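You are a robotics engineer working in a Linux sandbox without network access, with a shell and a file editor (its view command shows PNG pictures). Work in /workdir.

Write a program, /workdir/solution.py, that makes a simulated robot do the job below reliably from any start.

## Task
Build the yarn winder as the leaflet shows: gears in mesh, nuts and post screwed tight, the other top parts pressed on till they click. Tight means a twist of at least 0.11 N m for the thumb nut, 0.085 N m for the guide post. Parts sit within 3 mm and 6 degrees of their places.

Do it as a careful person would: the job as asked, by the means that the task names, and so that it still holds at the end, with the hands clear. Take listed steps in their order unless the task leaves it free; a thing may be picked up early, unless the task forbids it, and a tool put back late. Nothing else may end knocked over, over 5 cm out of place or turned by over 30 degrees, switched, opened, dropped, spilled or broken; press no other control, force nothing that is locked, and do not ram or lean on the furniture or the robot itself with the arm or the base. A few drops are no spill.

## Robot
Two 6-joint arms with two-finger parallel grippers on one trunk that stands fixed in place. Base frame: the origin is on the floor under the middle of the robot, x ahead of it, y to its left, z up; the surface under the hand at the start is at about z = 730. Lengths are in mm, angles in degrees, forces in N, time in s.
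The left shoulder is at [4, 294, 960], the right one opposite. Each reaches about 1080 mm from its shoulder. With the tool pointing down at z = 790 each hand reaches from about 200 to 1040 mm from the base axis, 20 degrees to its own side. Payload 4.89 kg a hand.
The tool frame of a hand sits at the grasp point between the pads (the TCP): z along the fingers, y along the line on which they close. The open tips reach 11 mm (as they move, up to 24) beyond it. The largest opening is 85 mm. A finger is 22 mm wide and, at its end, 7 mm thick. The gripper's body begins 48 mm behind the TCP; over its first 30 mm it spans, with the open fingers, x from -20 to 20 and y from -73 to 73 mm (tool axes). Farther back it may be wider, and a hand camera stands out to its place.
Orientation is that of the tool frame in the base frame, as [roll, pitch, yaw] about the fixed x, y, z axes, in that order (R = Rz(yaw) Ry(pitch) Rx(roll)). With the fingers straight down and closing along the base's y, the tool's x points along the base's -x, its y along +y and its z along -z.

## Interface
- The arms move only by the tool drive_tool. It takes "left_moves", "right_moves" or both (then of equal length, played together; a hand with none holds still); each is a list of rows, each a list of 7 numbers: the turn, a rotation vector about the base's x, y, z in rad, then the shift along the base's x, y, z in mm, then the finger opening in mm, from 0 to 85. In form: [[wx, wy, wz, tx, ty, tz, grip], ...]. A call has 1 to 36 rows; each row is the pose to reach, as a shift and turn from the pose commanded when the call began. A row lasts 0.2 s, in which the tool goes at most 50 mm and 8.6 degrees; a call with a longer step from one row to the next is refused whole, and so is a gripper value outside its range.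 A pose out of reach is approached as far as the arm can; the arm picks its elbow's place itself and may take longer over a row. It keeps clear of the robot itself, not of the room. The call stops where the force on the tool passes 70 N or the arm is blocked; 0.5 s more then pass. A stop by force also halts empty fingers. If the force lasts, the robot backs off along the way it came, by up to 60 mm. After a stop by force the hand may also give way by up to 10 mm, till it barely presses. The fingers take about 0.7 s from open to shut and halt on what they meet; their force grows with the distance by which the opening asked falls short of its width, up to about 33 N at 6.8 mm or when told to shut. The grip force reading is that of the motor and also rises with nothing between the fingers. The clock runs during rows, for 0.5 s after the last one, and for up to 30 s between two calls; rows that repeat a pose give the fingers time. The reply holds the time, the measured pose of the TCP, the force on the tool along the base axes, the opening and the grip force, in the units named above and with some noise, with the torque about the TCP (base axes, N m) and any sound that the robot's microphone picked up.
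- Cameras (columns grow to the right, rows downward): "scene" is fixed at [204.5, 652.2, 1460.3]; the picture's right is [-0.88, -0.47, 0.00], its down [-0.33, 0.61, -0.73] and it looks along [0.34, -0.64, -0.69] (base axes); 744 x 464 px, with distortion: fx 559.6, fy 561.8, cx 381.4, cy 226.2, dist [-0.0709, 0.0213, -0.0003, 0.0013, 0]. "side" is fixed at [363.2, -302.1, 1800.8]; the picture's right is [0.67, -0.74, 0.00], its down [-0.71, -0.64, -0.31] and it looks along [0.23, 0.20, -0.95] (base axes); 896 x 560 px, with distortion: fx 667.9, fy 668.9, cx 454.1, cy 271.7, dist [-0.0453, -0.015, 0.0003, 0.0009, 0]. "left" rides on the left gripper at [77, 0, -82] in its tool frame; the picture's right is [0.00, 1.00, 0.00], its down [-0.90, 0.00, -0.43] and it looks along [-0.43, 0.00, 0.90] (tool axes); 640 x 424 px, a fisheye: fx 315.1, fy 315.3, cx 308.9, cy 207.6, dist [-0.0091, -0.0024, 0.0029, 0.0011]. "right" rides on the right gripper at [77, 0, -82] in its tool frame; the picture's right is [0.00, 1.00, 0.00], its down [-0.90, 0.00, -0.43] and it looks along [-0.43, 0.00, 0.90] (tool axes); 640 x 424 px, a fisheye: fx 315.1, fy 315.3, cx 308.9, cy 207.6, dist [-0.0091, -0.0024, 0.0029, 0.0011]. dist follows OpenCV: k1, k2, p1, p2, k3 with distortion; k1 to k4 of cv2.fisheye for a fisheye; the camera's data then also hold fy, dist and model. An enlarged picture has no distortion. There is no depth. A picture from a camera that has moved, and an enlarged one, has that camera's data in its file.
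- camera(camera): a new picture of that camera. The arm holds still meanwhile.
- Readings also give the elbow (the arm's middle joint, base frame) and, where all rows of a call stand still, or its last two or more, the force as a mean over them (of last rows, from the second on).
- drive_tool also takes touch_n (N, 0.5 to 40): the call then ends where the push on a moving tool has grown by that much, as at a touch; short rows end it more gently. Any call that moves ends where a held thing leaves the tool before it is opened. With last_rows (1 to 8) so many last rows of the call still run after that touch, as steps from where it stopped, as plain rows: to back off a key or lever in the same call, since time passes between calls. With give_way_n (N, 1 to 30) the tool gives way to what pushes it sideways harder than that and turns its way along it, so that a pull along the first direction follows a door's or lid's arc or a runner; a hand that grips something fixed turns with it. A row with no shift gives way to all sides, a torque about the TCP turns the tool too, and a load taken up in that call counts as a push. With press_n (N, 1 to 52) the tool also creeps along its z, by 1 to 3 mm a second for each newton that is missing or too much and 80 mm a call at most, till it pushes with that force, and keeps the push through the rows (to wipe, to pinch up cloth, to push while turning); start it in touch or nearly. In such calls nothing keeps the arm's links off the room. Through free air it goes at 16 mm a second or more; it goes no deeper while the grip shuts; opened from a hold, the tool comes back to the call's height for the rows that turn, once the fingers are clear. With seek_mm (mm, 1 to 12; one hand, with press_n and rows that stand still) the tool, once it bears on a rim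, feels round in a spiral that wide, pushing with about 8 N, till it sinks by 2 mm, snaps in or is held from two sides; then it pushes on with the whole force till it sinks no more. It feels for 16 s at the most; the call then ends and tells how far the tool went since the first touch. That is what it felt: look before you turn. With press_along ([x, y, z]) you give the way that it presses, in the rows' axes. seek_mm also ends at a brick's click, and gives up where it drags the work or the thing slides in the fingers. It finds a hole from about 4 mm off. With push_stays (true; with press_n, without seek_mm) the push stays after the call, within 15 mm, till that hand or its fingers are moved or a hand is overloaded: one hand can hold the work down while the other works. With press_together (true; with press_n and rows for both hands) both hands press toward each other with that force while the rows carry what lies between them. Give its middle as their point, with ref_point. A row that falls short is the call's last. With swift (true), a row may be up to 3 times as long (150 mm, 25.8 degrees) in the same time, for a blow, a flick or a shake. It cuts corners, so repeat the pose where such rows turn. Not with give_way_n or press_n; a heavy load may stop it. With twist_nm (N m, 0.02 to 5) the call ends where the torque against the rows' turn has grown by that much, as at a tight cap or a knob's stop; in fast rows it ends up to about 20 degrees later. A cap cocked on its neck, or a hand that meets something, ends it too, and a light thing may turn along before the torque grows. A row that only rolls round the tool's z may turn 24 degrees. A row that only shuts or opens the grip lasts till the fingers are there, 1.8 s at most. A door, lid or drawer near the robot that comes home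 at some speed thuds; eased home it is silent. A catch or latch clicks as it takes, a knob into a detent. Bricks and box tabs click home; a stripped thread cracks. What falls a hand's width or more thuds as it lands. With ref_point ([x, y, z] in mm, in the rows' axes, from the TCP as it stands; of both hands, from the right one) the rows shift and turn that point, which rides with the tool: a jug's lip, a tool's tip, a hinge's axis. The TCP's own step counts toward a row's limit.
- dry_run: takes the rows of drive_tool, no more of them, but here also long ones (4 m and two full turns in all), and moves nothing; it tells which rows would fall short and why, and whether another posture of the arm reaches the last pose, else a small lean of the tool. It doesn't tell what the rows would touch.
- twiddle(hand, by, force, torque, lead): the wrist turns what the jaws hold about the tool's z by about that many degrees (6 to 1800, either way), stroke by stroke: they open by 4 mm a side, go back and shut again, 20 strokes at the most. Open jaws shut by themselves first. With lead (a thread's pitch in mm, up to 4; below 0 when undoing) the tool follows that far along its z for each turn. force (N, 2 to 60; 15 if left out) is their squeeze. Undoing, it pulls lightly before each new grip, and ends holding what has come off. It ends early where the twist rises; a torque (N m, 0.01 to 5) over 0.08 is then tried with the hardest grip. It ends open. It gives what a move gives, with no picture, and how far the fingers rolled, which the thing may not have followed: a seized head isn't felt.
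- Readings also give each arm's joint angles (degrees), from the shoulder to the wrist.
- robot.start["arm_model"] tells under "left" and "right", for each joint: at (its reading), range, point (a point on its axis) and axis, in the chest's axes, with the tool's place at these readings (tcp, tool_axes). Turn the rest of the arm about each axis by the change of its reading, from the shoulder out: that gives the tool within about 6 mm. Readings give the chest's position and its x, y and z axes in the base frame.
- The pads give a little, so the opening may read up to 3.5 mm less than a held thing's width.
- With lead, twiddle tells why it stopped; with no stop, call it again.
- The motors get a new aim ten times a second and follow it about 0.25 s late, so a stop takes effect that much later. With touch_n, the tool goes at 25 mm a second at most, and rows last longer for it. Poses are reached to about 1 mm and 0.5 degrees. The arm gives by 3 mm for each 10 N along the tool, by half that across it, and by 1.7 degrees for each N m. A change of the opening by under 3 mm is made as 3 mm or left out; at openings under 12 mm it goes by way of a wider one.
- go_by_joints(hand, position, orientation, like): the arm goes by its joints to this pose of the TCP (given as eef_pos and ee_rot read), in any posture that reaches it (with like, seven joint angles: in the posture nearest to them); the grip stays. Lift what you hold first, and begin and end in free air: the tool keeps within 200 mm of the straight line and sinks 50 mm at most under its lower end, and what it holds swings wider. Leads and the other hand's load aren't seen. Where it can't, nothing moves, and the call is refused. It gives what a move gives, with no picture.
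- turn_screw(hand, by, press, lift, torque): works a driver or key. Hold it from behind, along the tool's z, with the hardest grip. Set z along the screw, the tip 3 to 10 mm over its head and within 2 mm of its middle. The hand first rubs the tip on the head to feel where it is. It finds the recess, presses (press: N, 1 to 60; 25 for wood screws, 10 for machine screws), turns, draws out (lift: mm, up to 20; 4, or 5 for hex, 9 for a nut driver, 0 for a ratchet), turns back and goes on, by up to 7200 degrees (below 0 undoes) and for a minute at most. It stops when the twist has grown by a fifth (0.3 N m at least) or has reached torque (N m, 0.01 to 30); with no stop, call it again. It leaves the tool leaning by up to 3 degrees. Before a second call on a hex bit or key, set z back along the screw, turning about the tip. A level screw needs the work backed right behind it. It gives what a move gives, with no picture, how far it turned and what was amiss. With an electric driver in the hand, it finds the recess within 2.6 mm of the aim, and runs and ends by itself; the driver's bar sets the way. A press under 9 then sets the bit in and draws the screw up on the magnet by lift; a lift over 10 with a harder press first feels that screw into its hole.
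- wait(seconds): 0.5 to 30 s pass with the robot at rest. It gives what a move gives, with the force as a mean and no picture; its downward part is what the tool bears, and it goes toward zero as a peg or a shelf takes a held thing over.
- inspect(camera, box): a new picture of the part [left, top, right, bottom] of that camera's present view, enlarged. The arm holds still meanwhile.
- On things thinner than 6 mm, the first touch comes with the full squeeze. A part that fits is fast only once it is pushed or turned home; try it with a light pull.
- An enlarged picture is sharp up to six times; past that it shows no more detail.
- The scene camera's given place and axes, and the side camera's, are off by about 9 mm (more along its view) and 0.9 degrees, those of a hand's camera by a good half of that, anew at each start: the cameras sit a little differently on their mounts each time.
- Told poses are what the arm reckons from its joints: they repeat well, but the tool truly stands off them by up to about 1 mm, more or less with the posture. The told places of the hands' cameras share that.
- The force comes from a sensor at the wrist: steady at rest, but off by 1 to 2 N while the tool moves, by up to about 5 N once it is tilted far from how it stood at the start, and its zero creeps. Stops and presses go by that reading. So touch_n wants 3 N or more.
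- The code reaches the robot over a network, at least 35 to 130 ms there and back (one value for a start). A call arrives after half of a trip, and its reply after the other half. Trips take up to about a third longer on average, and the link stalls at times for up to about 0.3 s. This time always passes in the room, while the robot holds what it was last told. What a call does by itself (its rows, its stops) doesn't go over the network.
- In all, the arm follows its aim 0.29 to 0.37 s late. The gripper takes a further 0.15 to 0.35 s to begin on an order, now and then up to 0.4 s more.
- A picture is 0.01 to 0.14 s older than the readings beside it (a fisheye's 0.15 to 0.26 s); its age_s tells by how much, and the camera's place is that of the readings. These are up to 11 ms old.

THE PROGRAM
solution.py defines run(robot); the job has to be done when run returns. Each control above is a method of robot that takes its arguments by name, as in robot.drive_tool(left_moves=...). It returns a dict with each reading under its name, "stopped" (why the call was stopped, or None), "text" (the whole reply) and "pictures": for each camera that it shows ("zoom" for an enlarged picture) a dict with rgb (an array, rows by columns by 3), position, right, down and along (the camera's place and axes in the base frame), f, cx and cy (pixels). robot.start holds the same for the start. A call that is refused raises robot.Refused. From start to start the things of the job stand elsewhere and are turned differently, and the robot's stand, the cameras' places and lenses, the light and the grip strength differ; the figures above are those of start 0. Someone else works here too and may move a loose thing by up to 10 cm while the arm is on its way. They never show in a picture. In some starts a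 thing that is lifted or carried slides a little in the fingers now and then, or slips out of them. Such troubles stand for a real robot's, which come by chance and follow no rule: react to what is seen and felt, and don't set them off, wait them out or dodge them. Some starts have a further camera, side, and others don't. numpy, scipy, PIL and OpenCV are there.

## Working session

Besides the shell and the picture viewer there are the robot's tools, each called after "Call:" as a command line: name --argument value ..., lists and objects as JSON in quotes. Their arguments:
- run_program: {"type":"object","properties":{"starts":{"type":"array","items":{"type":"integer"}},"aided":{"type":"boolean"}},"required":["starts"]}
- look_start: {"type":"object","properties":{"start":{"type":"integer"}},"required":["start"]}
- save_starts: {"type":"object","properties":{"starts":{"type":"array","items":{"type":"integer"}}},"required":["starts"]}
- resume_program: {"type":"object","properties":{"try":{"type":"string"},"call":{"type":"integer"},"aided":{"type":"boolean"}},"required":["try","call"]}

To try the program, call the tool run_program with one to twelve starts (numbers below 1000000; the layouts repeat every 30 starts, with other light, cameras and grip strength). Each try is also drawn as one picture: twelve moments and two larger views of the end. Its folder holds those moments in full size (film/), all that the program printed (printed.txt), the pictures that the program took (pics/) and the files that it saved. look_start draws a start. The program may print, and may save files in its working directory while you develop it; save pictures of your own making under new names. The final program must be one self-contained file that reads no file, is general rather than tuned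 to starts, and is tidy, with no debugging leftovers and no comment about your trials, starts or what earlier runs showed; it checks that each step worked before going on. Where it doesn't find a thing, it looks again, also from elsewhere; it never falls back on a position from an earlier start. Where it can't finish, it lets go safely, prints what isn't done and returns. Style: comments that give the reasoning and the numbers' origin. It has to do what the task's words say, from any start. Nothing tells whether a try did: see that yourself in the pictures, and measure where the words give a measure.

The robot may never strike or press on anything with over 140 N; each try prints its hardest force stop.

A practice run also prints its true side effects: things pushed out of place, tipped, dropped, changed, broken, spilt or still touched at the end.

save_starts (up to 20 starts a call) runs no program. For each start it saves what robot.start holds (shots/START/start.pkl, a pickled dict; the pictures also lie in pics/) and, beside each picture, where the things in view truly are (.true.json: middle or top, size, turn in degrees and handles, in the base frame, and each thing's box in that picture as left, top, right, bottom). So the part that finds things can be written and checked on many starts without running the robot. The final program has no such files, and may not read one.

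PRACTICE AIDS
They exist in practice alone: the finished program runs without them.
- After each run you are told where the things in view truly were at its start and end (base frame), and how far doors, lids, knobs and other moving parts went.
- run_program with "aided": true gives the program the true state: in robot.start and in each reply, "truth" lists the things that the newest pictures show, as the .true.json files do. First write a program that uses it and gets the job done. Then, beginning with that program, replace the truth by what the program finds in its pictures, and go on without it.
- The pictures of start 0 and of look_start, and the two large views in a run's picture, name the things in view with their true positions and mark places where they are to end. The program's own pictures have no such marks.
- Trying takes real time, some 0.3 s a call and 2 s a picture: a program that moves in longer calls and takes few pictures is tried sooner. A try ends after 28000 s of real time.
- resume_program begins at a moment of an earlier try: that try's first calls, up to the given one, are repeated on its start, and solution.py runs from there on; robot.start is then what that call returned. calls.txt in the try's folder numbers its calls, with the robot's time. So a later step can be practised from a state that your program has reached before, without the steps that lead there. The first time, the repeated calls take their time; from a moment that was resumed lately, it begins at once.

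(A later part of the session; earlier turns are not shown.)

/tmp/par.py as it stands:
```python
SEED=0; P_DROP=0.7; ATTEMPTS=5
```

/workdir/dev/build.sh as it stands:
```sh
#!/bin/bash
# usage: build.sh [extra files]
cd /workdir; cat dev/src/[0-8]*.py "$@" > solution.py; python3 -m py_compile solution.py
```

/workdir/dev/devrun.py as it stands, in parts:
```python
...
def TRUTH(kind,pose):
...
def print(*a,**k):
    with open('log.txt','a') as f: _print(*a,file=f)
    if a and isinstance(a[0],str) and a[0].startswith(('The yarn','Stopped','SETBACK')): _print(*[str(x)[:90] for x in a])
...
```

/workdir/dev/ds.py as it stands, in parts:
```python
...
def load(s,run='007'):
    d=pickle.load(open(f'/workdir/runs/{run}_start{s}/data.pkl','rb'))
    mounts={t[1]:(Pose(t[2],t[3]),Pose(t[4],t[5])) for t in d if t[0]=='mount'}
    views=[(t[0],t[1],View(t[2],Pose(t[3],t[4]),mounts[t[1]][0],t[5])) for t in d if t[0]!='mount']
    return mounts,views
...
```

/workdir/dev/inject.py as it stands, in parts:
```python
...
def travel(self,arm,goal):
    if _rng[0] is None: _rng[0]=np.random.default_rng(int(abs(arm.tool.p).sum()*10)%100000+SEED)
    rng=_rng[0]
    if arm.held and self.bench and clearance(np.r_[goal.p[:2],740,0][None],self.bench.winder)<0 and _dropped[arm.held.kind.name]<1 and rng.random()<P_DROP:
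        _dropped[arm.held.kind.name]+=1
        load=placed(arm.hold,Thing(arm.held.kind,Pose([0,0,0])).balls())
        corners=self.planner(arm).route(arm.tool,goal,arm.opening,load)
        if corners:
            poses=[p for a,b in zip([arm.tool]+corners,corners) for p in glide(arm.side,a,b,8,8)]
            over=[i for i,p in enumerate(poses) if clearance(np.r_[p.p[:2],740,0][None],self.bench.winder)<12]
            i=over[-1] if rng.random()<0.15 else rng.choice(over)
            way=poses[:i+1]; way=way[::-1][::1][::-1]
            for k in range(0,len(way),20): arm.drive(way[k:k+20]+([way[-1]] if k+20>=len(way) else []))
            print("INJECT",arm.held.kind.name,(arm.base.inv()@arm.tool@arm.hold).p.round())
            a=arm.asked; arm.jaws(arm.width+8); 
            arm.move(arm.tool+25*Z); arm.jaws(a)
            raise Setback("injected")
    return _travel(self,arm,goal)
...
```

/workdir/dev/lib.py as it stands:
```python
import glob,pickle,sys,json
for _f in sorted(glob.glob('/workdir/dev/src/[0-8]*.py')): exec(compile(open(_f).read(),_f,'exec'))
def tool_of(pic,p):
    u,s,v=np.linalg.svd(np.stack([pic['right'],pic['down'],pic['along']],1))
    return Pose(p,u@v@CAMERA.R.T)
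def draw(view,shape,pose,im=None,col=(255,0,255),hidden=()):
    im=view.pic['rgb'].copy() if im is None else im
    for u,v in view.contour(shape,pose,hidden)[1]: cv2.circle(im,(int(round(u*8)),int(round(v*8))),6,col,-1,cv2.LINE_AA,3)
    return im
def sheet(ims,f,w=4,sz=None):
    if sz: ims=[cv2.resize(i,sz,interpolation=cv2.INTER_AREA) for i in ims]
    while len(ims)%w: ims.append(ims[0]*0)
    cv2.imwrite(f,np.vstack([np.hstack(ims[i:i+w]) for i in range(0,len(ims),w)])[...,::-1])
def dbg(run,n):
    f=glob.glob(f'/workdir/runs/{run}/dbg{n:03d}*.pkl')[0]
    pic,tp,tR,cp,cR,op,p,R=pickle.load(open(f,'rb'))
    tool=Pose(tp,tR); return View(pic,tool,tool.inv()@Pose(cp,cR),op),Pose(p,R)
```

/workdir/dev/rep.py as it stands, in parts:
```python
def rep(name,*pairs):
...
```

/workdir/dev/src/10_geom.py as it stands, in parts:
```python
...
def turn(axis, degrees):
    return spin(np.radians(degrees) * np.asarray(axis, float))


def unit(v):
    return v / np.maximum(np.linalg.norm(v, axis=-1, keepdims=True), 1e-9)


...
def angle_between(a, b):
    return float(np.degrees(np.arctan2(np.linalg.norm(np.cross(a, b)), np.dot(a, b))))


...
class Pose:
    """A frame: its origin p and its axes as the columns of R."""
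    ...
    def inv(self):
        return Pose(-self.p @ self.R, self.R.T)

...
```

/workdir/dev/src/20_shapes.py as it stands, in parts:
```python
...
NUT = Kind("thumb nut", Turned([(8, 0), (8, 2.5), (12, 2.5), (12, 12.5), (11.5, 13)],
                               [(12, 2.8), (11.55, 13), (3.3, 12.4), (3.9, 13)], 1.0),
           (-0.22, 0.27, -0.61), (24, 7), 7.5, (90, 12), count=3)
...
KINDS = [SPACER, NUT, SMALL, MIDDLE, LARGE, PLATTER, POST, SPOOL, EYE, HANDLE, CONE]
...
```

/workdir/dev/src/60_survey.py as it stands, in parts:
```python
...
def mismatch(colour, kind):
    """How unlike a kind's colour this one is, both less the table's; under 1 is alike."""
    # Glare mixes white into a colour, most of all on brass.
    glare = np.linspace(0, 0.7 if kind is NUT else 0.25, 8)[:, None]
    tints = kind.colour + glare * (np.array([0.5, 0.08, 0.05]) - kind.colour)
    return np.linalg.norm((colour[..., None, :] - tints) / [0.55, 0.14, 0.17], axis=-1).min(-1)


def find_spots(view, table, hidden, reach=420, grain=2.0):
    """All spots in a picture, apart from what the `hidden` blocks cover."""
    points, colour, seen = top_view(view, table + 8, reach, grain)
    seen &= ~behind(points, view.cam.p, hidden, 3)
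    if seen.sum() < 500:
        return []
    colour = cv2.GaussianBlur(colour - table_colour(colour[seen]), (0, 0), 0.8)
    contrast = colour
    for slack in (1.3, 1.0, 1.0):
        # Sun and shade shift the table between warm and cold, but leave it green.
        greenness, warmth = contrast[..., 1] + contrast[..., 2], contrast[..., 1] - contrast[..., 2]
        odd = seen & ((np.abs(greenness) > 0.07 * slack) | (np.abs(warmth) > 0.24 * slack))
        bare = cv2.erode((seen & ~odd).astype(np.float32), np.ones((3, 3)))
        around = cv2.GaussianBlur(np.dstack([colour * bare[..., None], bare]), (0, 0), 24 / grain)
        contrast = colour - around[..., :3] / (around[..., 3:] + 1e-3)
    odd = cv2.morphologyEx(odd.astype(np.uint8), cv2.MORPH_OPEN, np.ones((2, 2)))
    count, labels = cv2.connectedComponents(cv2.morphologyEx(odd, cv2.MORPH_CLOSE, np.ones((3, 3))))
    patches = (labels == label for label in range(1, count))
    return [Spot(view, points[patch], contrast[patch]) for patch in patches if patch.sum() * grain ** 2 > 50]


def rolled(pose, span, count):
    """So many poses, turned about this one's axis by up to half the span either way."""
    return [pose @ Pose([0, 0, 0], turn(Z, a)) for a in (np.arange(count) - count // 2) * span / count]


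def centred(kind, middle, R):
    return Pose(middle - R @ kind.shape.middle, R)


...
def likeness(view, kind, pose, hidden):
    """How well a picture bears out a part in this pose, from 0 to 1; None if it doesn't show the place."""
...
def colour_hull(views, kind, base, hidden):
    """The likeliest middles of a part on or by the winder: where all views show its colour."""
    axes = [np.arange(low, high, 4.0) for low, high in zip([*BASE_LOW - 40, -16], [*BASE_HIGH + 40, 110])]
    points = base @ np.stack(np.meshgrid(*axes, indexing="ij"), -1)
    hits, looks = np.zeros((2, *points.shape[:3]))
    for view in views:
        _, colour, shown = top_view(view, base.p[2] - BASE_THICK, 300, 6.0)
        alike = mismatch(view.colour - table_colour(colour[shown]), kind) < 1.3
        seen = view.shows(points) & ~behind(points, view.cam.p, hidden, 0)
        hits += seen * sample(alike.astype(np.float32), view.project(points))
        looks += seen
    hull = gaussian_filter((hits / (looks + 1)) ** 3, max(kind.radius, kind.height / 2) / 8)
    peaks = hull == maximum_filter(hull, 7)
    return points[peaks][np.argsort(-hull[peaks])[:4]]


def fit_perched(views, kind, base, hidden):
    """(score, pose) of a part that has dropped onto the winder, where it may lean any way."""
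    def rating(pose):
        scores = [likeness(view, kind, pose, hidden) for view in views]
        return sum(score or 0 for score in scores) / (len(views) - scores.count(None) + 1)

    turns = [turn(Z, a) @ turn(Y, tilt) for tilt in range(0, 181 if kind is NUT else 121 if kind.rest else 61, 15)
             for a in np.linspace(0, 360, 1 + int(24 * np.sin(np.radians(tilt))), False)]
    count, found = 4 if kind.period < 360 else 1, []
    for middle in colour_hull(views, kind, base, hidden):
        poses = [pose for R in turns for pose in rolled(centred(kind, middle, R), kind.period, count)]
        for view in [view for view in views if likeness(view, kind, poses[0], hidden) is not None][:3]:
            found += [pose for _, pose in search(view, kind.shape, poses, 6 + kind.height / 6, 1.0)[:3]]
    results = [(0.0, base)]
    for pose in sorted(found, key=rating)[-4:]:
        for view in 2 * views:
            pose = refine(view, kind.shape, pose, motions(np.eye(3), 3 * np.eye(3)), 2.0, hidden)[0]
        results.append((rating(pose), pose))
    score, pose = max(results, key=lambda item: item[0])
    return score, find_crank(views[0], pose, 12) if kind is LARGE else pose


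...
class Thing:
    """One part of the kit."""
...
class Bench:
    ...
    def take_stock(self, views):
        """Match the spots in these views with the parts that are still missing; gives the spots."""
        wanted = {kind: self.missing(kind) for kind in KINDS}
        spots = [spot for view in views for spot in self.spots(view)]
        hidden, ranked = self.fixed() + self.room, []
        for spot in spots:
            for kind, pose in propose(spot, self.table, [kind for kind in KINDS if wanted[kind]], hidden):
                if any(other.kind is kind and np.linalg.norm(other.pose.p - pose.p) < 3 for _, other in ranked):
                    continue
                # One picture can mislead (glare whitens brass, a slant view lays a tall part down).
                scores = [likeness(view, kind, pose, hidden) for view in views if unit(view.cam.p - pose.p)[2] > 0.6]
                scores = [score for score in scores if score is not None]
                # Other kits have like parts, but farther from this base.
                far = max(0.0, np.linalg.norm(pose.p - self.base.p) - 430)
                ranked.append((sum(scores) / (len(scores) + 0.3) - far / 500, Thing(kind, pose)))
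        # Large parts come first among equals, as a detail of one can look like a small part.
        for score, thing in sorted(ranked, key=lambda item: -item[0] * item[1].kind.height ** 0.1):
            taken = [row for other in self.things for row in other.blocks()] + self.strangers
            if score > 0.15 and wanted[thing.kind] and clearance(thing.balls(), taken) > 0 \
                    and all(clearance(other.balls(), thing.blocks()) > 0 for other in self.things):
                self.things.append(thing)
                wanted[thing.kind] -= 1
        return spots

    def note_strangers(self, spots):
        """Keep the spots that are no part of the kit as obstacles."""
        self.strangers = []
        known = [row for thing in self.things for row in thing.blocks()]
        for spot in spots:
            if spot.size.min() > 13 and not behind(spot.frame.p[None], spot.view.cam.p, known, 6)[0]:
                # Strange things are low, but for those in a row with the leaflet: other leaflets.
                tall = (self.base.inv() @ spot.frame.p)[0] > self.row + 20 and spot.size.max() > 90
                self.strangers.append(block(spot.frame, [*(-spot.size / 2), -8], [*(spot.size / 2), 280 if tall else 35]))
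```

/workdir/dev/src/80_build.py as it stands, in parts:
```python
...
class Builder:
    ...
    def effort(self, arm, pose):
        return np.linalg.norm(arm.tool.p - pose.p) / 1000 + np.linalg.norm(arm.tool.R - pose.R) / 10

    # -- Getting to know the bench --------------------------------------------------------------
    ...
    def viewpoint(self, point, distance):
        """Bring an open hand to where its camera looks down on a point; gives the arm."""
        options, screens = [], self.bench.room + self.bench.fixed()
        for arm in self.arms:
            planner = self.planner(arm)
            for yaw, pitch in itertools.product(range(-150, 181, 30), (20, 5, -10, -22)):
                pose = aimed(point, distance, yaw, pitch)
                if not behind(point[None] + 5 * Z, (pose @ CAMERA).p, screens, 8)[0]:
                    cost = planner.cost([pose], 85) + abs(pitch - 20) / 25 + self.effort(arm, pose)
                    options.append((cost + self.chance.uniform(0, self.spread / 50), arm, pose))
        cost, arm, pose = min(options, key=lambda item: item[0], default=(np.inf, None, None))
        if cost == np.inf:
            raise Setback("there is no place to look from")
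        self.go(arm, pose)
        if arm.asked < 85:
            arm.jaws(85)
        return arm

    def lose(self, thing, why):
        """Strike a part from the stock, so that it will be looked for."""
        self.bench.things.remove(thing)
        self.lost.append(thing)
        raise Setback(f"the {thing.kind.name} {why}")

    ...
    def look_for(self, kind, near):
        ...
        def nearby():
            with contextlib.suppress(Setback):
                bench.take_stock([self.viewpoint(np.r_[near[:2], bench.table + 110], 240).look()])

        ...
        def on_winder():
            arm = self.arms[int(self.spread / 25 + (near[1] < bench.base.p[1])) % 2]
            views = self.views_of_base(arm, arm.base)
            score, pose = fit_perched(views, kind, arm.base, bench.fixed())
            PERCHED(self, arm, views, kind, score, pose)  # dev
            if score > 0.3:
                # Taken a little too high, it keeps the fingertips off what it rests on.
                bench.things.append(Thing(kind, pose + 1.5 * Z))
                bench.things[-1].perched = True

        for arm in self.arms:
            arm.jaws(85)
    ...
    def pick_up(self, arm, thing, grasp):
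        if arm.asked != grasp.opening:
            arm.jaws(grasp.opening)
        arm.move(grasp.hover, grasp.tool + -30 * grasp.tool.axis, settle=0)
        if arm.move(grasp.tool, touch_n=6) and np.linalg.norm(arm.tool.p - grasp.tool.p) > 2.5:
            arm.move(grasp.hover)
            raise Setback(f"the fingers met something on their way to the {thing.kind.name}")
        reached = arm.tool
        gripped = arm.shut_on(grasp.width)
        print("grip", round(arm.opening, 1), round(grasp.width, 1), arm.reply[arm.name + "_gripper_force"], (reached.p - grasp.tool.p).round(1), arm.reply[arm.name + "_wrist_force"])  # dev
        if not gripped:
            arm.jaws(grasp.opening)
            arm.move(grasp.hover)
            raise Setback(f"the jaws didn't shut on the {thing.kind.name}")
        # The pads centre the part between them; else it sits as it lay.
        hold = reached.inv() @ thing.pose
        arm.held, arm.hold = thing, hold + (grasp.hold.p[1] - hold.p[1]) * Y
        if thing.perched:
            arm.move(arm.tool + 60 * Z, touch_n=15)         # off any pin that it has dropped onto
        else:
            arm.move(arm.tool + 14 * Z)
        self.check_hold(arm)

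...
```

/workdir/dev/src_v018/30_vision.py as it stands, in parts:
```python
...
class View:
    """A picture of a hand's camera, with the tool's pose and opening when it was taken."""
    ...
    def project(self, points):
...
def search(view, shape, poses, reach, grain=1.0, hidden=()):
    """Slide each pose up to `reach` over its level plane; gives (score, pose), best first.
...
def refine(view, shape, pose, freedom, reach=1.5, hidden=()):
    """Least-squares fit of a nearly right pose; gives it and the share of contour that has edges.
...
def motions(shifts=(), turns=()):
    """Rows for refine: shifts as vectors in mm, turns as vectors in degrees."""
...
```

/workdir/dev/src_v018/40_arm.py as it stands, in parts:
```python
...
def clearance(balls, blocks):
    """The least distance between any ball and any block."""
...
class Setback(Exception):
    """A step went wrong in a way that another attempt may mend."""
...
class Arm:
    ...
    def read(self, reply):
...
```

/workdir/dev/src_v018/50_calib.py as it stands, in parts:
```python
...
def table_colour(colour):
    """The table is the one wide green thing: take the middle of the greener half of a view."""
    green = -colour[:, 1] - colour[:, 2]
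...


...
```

```bash
cd /workdir && cat > dev/log.sh <<'E'
#!/bin/bash
f=/workdir/runs/$1/log.txt; [ -f $f ] || f=/workdir/runs/$1/printed.txt
grep -v "^   same" $f | sed -E 's/stopped in row [0-9]+ \((left|right) hand\): the force on the tool changed by as much as was asked[^[]*/TOUCH /; s/stopped in row [0-9]+ \((left|right) hand\): it sank and bears[^[]*/SANK /; s/; the commanded pose is now the measured one//; s/the twist at the wrist rose to the torque asked for/TIGHT/; s/ +/ /g' | cut -c1-${2:-170}
E
for s in 4 5 7 8 9 10; do echo "=== $s"; dev/log.sh 019_start$s 150 | sed -n '/INJECT/,$p' | grep -E "INJECT|perched|looked for (sm|mi)|SETBACK the jaws|^grip (1|0|[0-9]\.)|^locate (small|middle)" | head -14; done
```

```text
=== 4
INJECT spacer [ 24. -62. 66.]
perched spacer 2 8 0.02 [-102.5 -152. -4.3] T:[130.4 87. 9.6] tilt 0/74 yaw 95.0/-60
perched spacer 11 8 0.02 [-105.8 -163.7 -16.4] T:[105.6 104.7 21.7] tilt 0/90 yaw -144.0/65
perched spacer 12 8 0.02 [-105. -152.6 -16.1] T:[104.8 93.6 21.3] tilt 0/75 yaw -144.0/-105
perched spacer 13 8 0.06 [-76.8 164.4 -16.8] T:[ 76.8 -150.2 21.4] tilt 0/112 yaw -78.0/150
perched spacer 14 8 0.02 [-100.8 -159.2 -15.9] T:[100.6 100.2 21.1] tilt 0/91 yaw -144.0/23
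perched spacer 15 8 0.08 [-106.2 139.4 -16.6] T:[ 106.2 -125.2 21.1] tilt 0/120 yaw -78.0/-180
=== 5
INJECT spacer [-75. -73. 67.]
perched spacer 2 8 0.04 [-94.3 132.2 -17.4] T:[ 4.1 -202.2 2.2] tilt 180/90 yaw 106.0/-78
locate small gear right [ 793.6 -252.3 754.3] 0.6 T:[1.4 0.3 0.7] tilt 0/0 yaw 142.0/-8
locate small gear right [ 793.6 -251.9 754.2] 0.56 T:[ 1.4 -0.1 0.8] tilt 0/0 yaw 142.0/-8
INJECT small gear [ 5. 46. 101.]
perched small gear 13 8 0.33 [110.4 -40.1 -2.8] T:[ 2. 0.8 -1.5] tilt 107/113 yaw -122.0/-17
looked for small gear [] [[830.0, -138.0, 748.0]]
SETBACK the jaws didn't shut on the small gear
SETBACK the jaws didn't shut on the small gear
SETBACK the jaws didn't shut on the small gear
=== 7
INJECT spacer [-22. -68. 66.]
perched spacer 5 8 0.04 [ -97.6 -167.1 -16. ] T:[75.2 99.6 21.1] tilt 0/104 yaw 50.0/45
perched spacer 9 8 0.04 [-108.5 78.9 -16.1] T:[108.8 -64.4 21.3] tilt 0/72 yaw -94.0/120
perched spacer 10 8 0.05 [-93.8 105. -18.3] T:[ 94.2 -90.5 23.4] tilt 0/118 yaw -94.0/129
perched spacer 11 8 0.03 [ -97.7 -169.7 -16.6] T:[ 75.6 102.2 21.7] tilt 0/91 yaw 50.0/8
perched spacer 12 8 0.04 [-114.6 -153.5 -8.2] T:[92.2 86.1 13.4] tilt 0/91 yaw 50.0/-7
perched spacer 13 8 0.12 [-114.1 153.6 -17.3] T:[ 114.4 -139.1 22.4] tilt 0/81 yaw -94.0/-175
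=== 8
INJECT spacer [ -6. -54. 105.]
perched spacer 2 8 0.03 [ -94. -152.3 -12.2] T:[ 3. 246.4 -2.1] tilt 0/77 yaw 26.0/-60
locate small gear right [ 404. -169.1 753.7] 0.54 T:[0. 1.1 1.3] tilt 0/0 yaw -91.0/-1
locate small gear right [ 404. -168.8 753.7] 0.55 T:[0. 0.8 1.3] tilt 0/0 yaw -91.0/-1
INJECT small gear [ -7. 56. 100.]
perched small gear 15 8 0.35 [-85.1 79.3 -11.7] T:[ 2. -0.8 8.1] tilt 105/107 yaw 7.0/106
looked for small gear [] [[585.0, 32.0, 738.0]]
locate small gear right [ 487. -167.1 745.2] 0.43 T:[ 1. 0.1 -0.2] tilt 107/107 yaw -14.0/89
locate small gear right [ 487.7 -168.1 745.2] 0.43 T:[ 0.3 1.1 -0.2] tilt 107/107 yaw -14.0/89
locate small gear right [ 505.4 -164.2 745.2] 0.42 T:[ 0.6 1.2 -0.2] tilt 107/107 yaw -71.0/30
locate small gear left [ 502.2 -164.5 745.8] 0.41 T:[ 3.8 1.5 -0.8] tilt 107/107 yaw -71.0/32
locate small gear right [ 504.7 -164.5 753.7] 0.61 T:[0.3 0.5 1.3] tilt 0/0 yaw 11.0/11
locate small gear right [ 505.1 -165.4 753.7] 0.56 T:[-0.1 1.4 1.3] tilt 0/0 yaw 11.0/11
locate middle gear right [ 580.1 -413.7 739.7] 0.71 T:[0.9 0.7 1.3] tilt 0/0 yaw 62.0/2
=== 9
INJECT spacer [ 4. -111. 67.]
perched spacer 2 8 0.04 [-107.9 -159. -12.4] T:[-101.5 -14.6 -2.7] tilt 0/58 yaw -94.0/-86
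perched spacer 9 8 0.04 [-104.7 -169.6 -12.3] T:[107.3 68. 17.2] tilt 0/91 yaw -1.0/11
perched spacer 10 8 0.04 [ -98.7 -157.8 -16.7] T:[101.3 56.2 21.6] tilt 0/49 yaw -1.0/85
perched spacer 11 8 0.04 [92.1 7.7 -3.6] T:[-91.5 6.8 9.1] tilt 0/28 yaw -93.0/180
perched spacer 12 8 0.04 [-107. -149.7 -4.5] T:[109.7 48.2 9.5] tilt 0/71 yaw -1.0/-75
perched spacer 13 8 0.1 [-110.3 -126.6 -17.3] T:[113.9 25. 22.8] tilt 0/93 yaw -1.0/-9
=== 10
INJECT spacer [ -0. -58. 65.]
perched spacer 2 8 0.03 [-96.5 -83.1 -15.5] T:[118.4 67.5 19.8] tilt 180/120 yaw 83.0/94
perched spacer 9 8 0.11 [ -3.2 -173.6 -15.7] T:[ 3.4 115.3 20. ] tilt 0/86 yaw -168.0/-72
perched spacer 10 8 0.08 [112.8 4.5 -2.1] T:[-91.1 -19.6 6.4] tilt 180/127 yaw 83.0/77
perched spacer 11 8 0.11 [-105.6 163.4 -16.2] T:[ 106.3 -147.5 72.5] tilt 0/103 yaw 113.0/-60
perched spacer 12 8 0.04 [108.6 20.4 9.1] T:[-86.9 -35.4 -4.8] tilt 180/119 yaw 83.0/-180
perched spacer 13 8 0.12 [-103.8 160.5 -13.5] T:[ 104.4 -144.6 69.8] tilt 0/94 yaw 113.0/-65
```

```bash
cd /workdir && cat > dev/perch.py <<'E'
exec(open('/workdir/dev/lib.py').read())
import time
TN={'spacer':'gear spacer','platter':'yarn platter'}
def loadp(f):
    name,vs,m,b,fixed,T=pickle.load(open(f,'rb'))
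    kind=[k for k in KINDS if k.name==name][0]; base=Pose(*b)
    views=[View(pic,Pose(p,R),Pose(*m),op) for pic,p,R,op in vs]
    ts=[t for t in T if t['name']==TN.get(name,name)]
    ts=[(base.inv()@np.array(t['centre'],float),t['tilt']) for t in ts]
    ts=[(c,t) for c,t in ts if -115<c[0]<115 and -170<c[1]<225 and clearance(np.r_[base@c,0][None],fixed[6:])>0]
    return kind,views,base,fixed,ts
def test(f,show=None):
    kind,views,base,fixed,ts=loadp(f); t=time.process_time()
    score,pose=fit_perched(views,kind,base,fixed)
    c=base.inv()@pose@kind.shape.middle
    print(f[14:],kind.name,round(score,2),c.round(1),round(angle_between(pose.axis,Z)),'truth',[((x-c).round(1).tolist(),tl) for x,tl in ts],round(time.process_time()-t,1),flush=True)
    if show is not None:
        for v in views[:8:2]:
            im=draw(v,kind.shape,pose); u=v.project(base@(ts[0][0] if ts else c)).astype(int); h=130
            im=np.pad(im,((h,h),(h,h),(0,0))); u=np.clip(u,0,v.size-1); show.append(im[u[1]:u[1]+2*h,u[0]:u[0]+2*h])
if __name__=='__main__':
    ims=[]
    for f in sys.argv[1:]: test(f if f.startswith('/') else '/workdir/'+f,ims)
    sheet(ims,'/tmp/o.png',8 if len(ims)>12 else 4,(200,200) if len(ims)>12 else None)
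E
python3 dev/perch.py runs/019_start5/perch013.pkl runs/019_start8/perch015.pkl runs/019_start8/perch028.pkl; dev/log.sh 019_start8 150 | tail -22
```

```text
019_start5/perch013.pkl small gear 0.33 [110.4 -40.1  -2.8] 113 truth [([2.0, 0.8, -1.5], 107)] 12.3
019_start8/perch015.pkl small gear 0.35 [-85.1  79.3 -11.7] 107 truth [([2.0, -0.8, 8.1], 105)] 20.2
019_start8/perch028.pkl middle gear 0.16 [-99.7 -75.6 -13.3] 19 truth [([-0.3, -1.2, 4.9], 180)] 13.0
locate middle gear right [ 505.2 -245.3 739.7] 0.71 T:[0.8 1.3 1.3] tilt 0/0 yaw 62.0/2
plan mount right (15, 0, 0, False) 40 [670. -33. 759.]
locate middle gear right [ 505.6 -245.6 739.7] 0.64 T:[0.4 1.6 1.3] tilt 0/0 yaw 62.0/2
grip 25.7 26 42.5 [-0.1 0.1 0.1] [0.1, -0.7, -0.5]
hold middle gear 0.74 [ 0.67 -0.24 0.09] [-0. 0.1 0.1] 25.7 T:[0.6 1. 1. ] tilt 0/0 yaw 61.0/1 dbg 27
INJECT middle gear [-68. -73. 87.]
 [ 284 heard thud ]
SETBACK injected
SETBACK the middle gear slipped from the fingers
perched middle gear 28 8 0.16 [-99.7 -75.6 -13.3] T:[-0.3 -1.2 4.9] tilt 180/19 yaw 92.0/-107
looked for middle gear [] [[569.0, -123.0, 740.0]]
locate middle gear right [ 570.1 -123.4 739.7] 0.23 T:[-0.1 0.4 1.3] tilt 180/0 yaw 92.0/-8
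SETBACK the middle gear isn't where it was
perched middle gear 30 8 0.17 [-101.5 -80.8 -14.7] T:[1.5 5.2 7. ] tilt 180/31 yaw 92.0/94
looked for middle gear [] [[571.0, -124.0, 740.0]]
locate middle gear right [ 570.2 -123.9 739.7] 0.23 T:[-0.2 0.9 1.3] tilt 180/0 yaw 92.0/-8
SETBACK the middle gear isn't where it was
perched middle gear 32 8 0.16 [-99.2 -82.5 -17.2] T:[-0.8 5.7 8.9] tilt 180/20 yaw 92.0/94
looked for middle gear [] [[570.0, -124.0, 740.0]]
locate middle gear right [ 569.5 -123.6 739.7] 0.23 T:[0.5 0.6 1.3] tilt 180/0 yaw 92.0/-8
SETBACK the middle gear isn't where it was
Stopped because the middle gear isn't where it was. Not done: middle gear on the middle axle, large gear on the right axle, thumb nut on the middle ax
```

View /tmp/o.png

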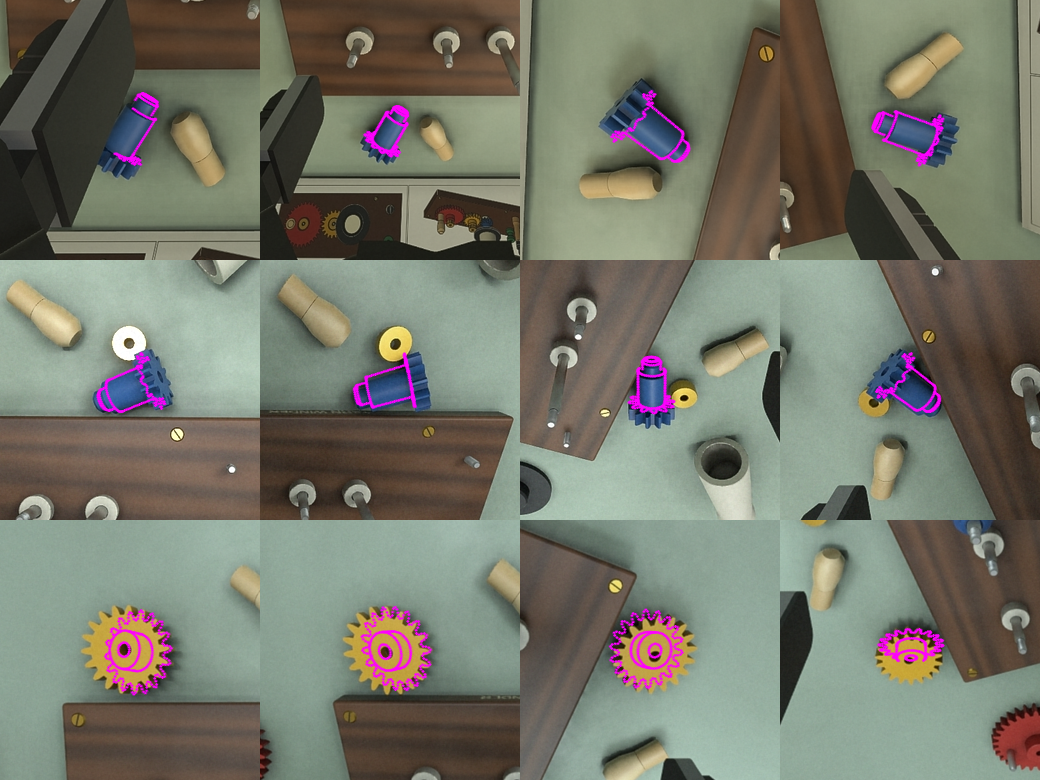

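```bash
cd /workdir && grep -l "left the tool" runs/019_*/log.txt; cat > /tmp/p.py <<'E'
exec(open('/workdir/dev/rep.py').read())
rep('60_survey.py',
'''def find_spots(view''','''def off_table(contrast, slack):
    """Where a colour, less the table's, can't be the table: sun and shade shift that between warm
    and cold, but leave it green."""
    greenness, warmth = contrast[..., 1] + contrast[..., 2], contrast[..., 1] - contrast[..., 2]
    return (np.abs(greenness) > 0.07 * slack) | (np.abs(warmth) > 0.24 * slack)


def find_spots(view''',
'''        # Sun and shade shift the table between warm and cold, but leave it green.
        greenness, warmth = contrast[..., 1] + contrast[..., 2], contrast[..., 1] - contrast[..., 2]
        odd = seen & ((np.abs(greenness) > 0.07 * slack) | (np.abs(warmth) > 0.24 * slack))
''','''        odd = seen & off_table(contrast, slack)
''',
'''        alike = mismatch(view.colour - table_colour(colour[shown]), kind) < 1.3
''','''        contrast = cv2.GaussianBlur(view.colour - table_colour(colour[shown]), (0, 0), 1.2)
        alike = (mismatch(contrast, kind) < 1.3) & off_table(contrast, 1.0)
''',
('def fit_perched(','    score, pose = max(results'),
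'''def borne_out(views, kind, pose, hidden):
    """A part's likeness over those of the views that show its place from above; None if none does."""
    scores = [likeness(view, kind, pose, hidden) for view in views if unit(view.cam.p - pose.p)[2] > 0.6]
    scores = [score for score in scores if score is not None]
    return sum(scores) / (len(scores) + 0.3) if scores else None


def triangulate(views, kind, pose, reach, hidden):
    """The pose shifted to where the rays meet along which the views see the part."""
    weights, pulls = 0.01 * np.eye(3), np.zeros(3)
    for view in views:
        score, seen = search(view, kind.shape, [pose], reach, 1.0, hidden)[0]
        ray = unit(seen @ kind.shape.middle - view.cam.p)
        across = score ** 3 * (np.eye(3) - np.outer(ray, ray))
        weights, pulls = weights + 10 * across, pulls + 10 * across @ (seen.p - pose.p)
    return pose + np.linalg.solve(weights, pulls)


def fit_perched(views, kind, base, hidden):
    """(score, pose) of a part that has dropped onto the winder, where it may lean any way."""
    def rating(pose):
        return borne_out(views, kind, pose, hidden) or 0

    turns = [turn(Z, a) @ turn(Y, tilt) for tilt in range(0, 181 if kind is NUT else 121 if kind.rest else 61, 15)
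             for a in np.linspace(0, 360, 1 + int(24 * np.sin(np.radians(tilt))), False)]
    count, found = 4 if kind.period < 360 else 1, []
    for middle in colour_hull(views, kind, base, hidden):
        poses = [pose for R in turns for pose in rolled(centred(kind, middle, R), kind.period, count)]
        for view in [view for view in views if likeness(view, kind, poses[0], hidden) is not None][:3]:
            found += [triangulate(views, kind, pose, 8, hidden)
                      for _, pose in search(view, kind.shape, poses, 6 + kind.height / 6, 1.0)[:2]]
    results = [(0.0, base)]
    for pose in sorted(found, key=rating)[-4:]:
        for reach in (5, 2.5):
            for view in views:
                pose = refine(view, kind.shape, pose, motions(np.eye(3), 3 * np.eye(3)), 2.0, hidden)[0]
            pose = triangulate(views, kind, pose, reach, hidden)
        results.append((rating(pose), pose))
''',
'''                scores = [likeness(view, kind, pose, hidden) for view in views if unit(view.cam.p - pose.p)[2] > 0.6]
                scores = [score for score in scores if score is not None]
''','''                score = borne_out(views, kind, pose, hidden) or 0
''',
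'''ranked.append((sum(scores) / (len(scores) + 0.3) - far / 500, Thing(kind, pose)))''',
'''ranked.append((score - far / 500, Thing(kind, pose)))''',
'''    def note_strangers(''','''    def revise(self, views):
        """Strike the loose parts that these views show to be gone, and take stock anew."""
        for thing in [thing for thing in self.things if not thing.mounted and not thing.perched]:
            score = borne_out(views, thing.kind, thing.pose, self.fixed() + self.room)
            if score is not None and score < 0.15:
                print("struck", thing.kind.name, round(score, 2), TRUTH(thing.kind, thing.pose))  # dev
                self.things.remove(thing)
        self.take_stock(views)

    def note_strangers(''',
'''    return points[peaks][np.argsort(-hull[peaks])[:4]]
''','''    peaks &= hull > hull.max() / 4
    return points[peaks][np.argsort(-hull[peaks])[:4]]
''')
rep('80_build.py',
'''bench.take_stock([self.viewpoint''','''bench.revise([self.viewpoint''',
'''                bench.things[-1].perched = True
''','''                bench.things[-1].perched = True
            bench.revise(views)
''',
'''        return np.linalg.norm(arm.tool.p - pose.p) / 1000 + np.linalg.norm(arm.tool.R - pose.R) / 10
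''','''        """What it costs to get there, and after setbacks a random share, so that other ways get tried."""
        effort = np.linalg.norm(arm.tool.p - pose.p) / 1000 + np.linalg.norm(arm.tool.R - pose.R) / 10
        return effort + self.chance.uniform(0, self.spread / 40)
''',
'''options.append((cost + self.chance.uniform(0, self.spread / 50), arm, pose))''','''options.append((cost, arm, pose))''',
'''            raise Setback(f"the fingers met something on their way to the {thing.kind.name}")
''','''            self.lose(thing, "has something in the fingers' way")
''',
'''            raise Setback(f"the jaws didn't shut on the {thing.kind.name}")
''','''            self.lose(thing, "isn't what the jaws shut on")
''')
E
python3 /tmp/p.py; python3 dev/perch.py runs/019_start{4,5,7,8}/perch00[25].pkl runs/019_start5/perch013.pkl runs/019_start8/perch015.pkl > /tmp/a.txt 2>&1; cat /tmp/a.txt | grep -v Error
```

```text
runs/019_start10/log.txt
019_start4/perch002.pkl spacer 0.68 [ 27.9 -64.2   4.6] 2 truth [([0.0, -1.0, 0.7], 0)] 6.1
019_start5/perch002.pkl spacer 0.59 [-89.8 -69.3 -14.4] 1 truth [([0.3, -0.7, -0.8], 180)] 5.5
019_start7/perch005.pkl spacer 0.55 [-22.  -67.8   4. ] 1 truth [([-0.1, 0.1, 1.2], 0)] 5.9
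019_start8/perch002.pkl spacer 0.61 [-90.7  94.4 -14.9] 2 truth [([-0.2, -0.2, 0.6], 0)] 7.4
019_start5/perch013.pkl small gear 0.39 [111.4 -40.3  -4.3] 110 truth [([1.0, 1.0, -0.0], 107)] 10.2
019_start8/perch015.pkl small gear 0.41 [-83.3  77.2  -4.5] 105 truth [([0.2, 1.3, 0.8], 105)] 10.5
```

```bash
cd /workdir && dev/log.sh 019_start10 150 | grep -B3 -A5 "left the tool"; python3 - <<'E'
s=open('dev/inject.py').read()
s=s.replace("_dropped[arm.held.kind.name]<1 and rng.random()<P_DROP","_dropped[arm.held.kind.name]<(2 if arm.held.kind is NUT else 1) and rng.random()<P_DROP.get(arm.held.kind,0.8)")
s=s.replace("        _dropped[arm.held.kind.name]+=1\n","        _dropped[arm.held.kind.name]+=1\n")
open('dev/inject.py','w').write(s)
E
echo "SEED=1; P_DROP={SPACER:0.25,SMALL:0.3,MIDDLE:0.2,LARGE:0.3,PLATTER:0.5,NUT:0.6}; ATTEMPTS=6" > /tmp/par.py; dev/build.sh dev/devrun.py /tmp/par.py dev/inject.py
```

```text
locate spacer left [ 575. -153. 735.6] 0.66 T:[-0. 0. -0.6] tilt 0/0 yaw -144.0/0
grip 20.8 22 26.0 [-0. 0.3 -0.9] [-0.2, -0.1, 0.8]
hold spacer 0.8 [ 0.29 0.43 -0.01] [-0. 0.1 0. ] 20.8 T:[ 0.3 -0.5 -1. ] tilt 0/0 yaw -144.0/-0 dbg 1
 [ 58 stopped stopped in row 5 (left hand): the held thing left the tool [669.9, -205.0, 840.5] [380.1, -399.9, 1079.9] ]
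INJECT spacer [ -0. -58. 65.]
SETBACK injected
SETBACK the spacer slipped from the fingers
perched spacer 2 8 0.03 [-96.5 -83.1 -15.5] T:[118.4 67.5 19.8] tilt 180/120 yaw 83.0/94
looked for spacer ['spacer'] [[718.0, -502.0, 736.0], [856.0, -446.0, 736.0]]
```

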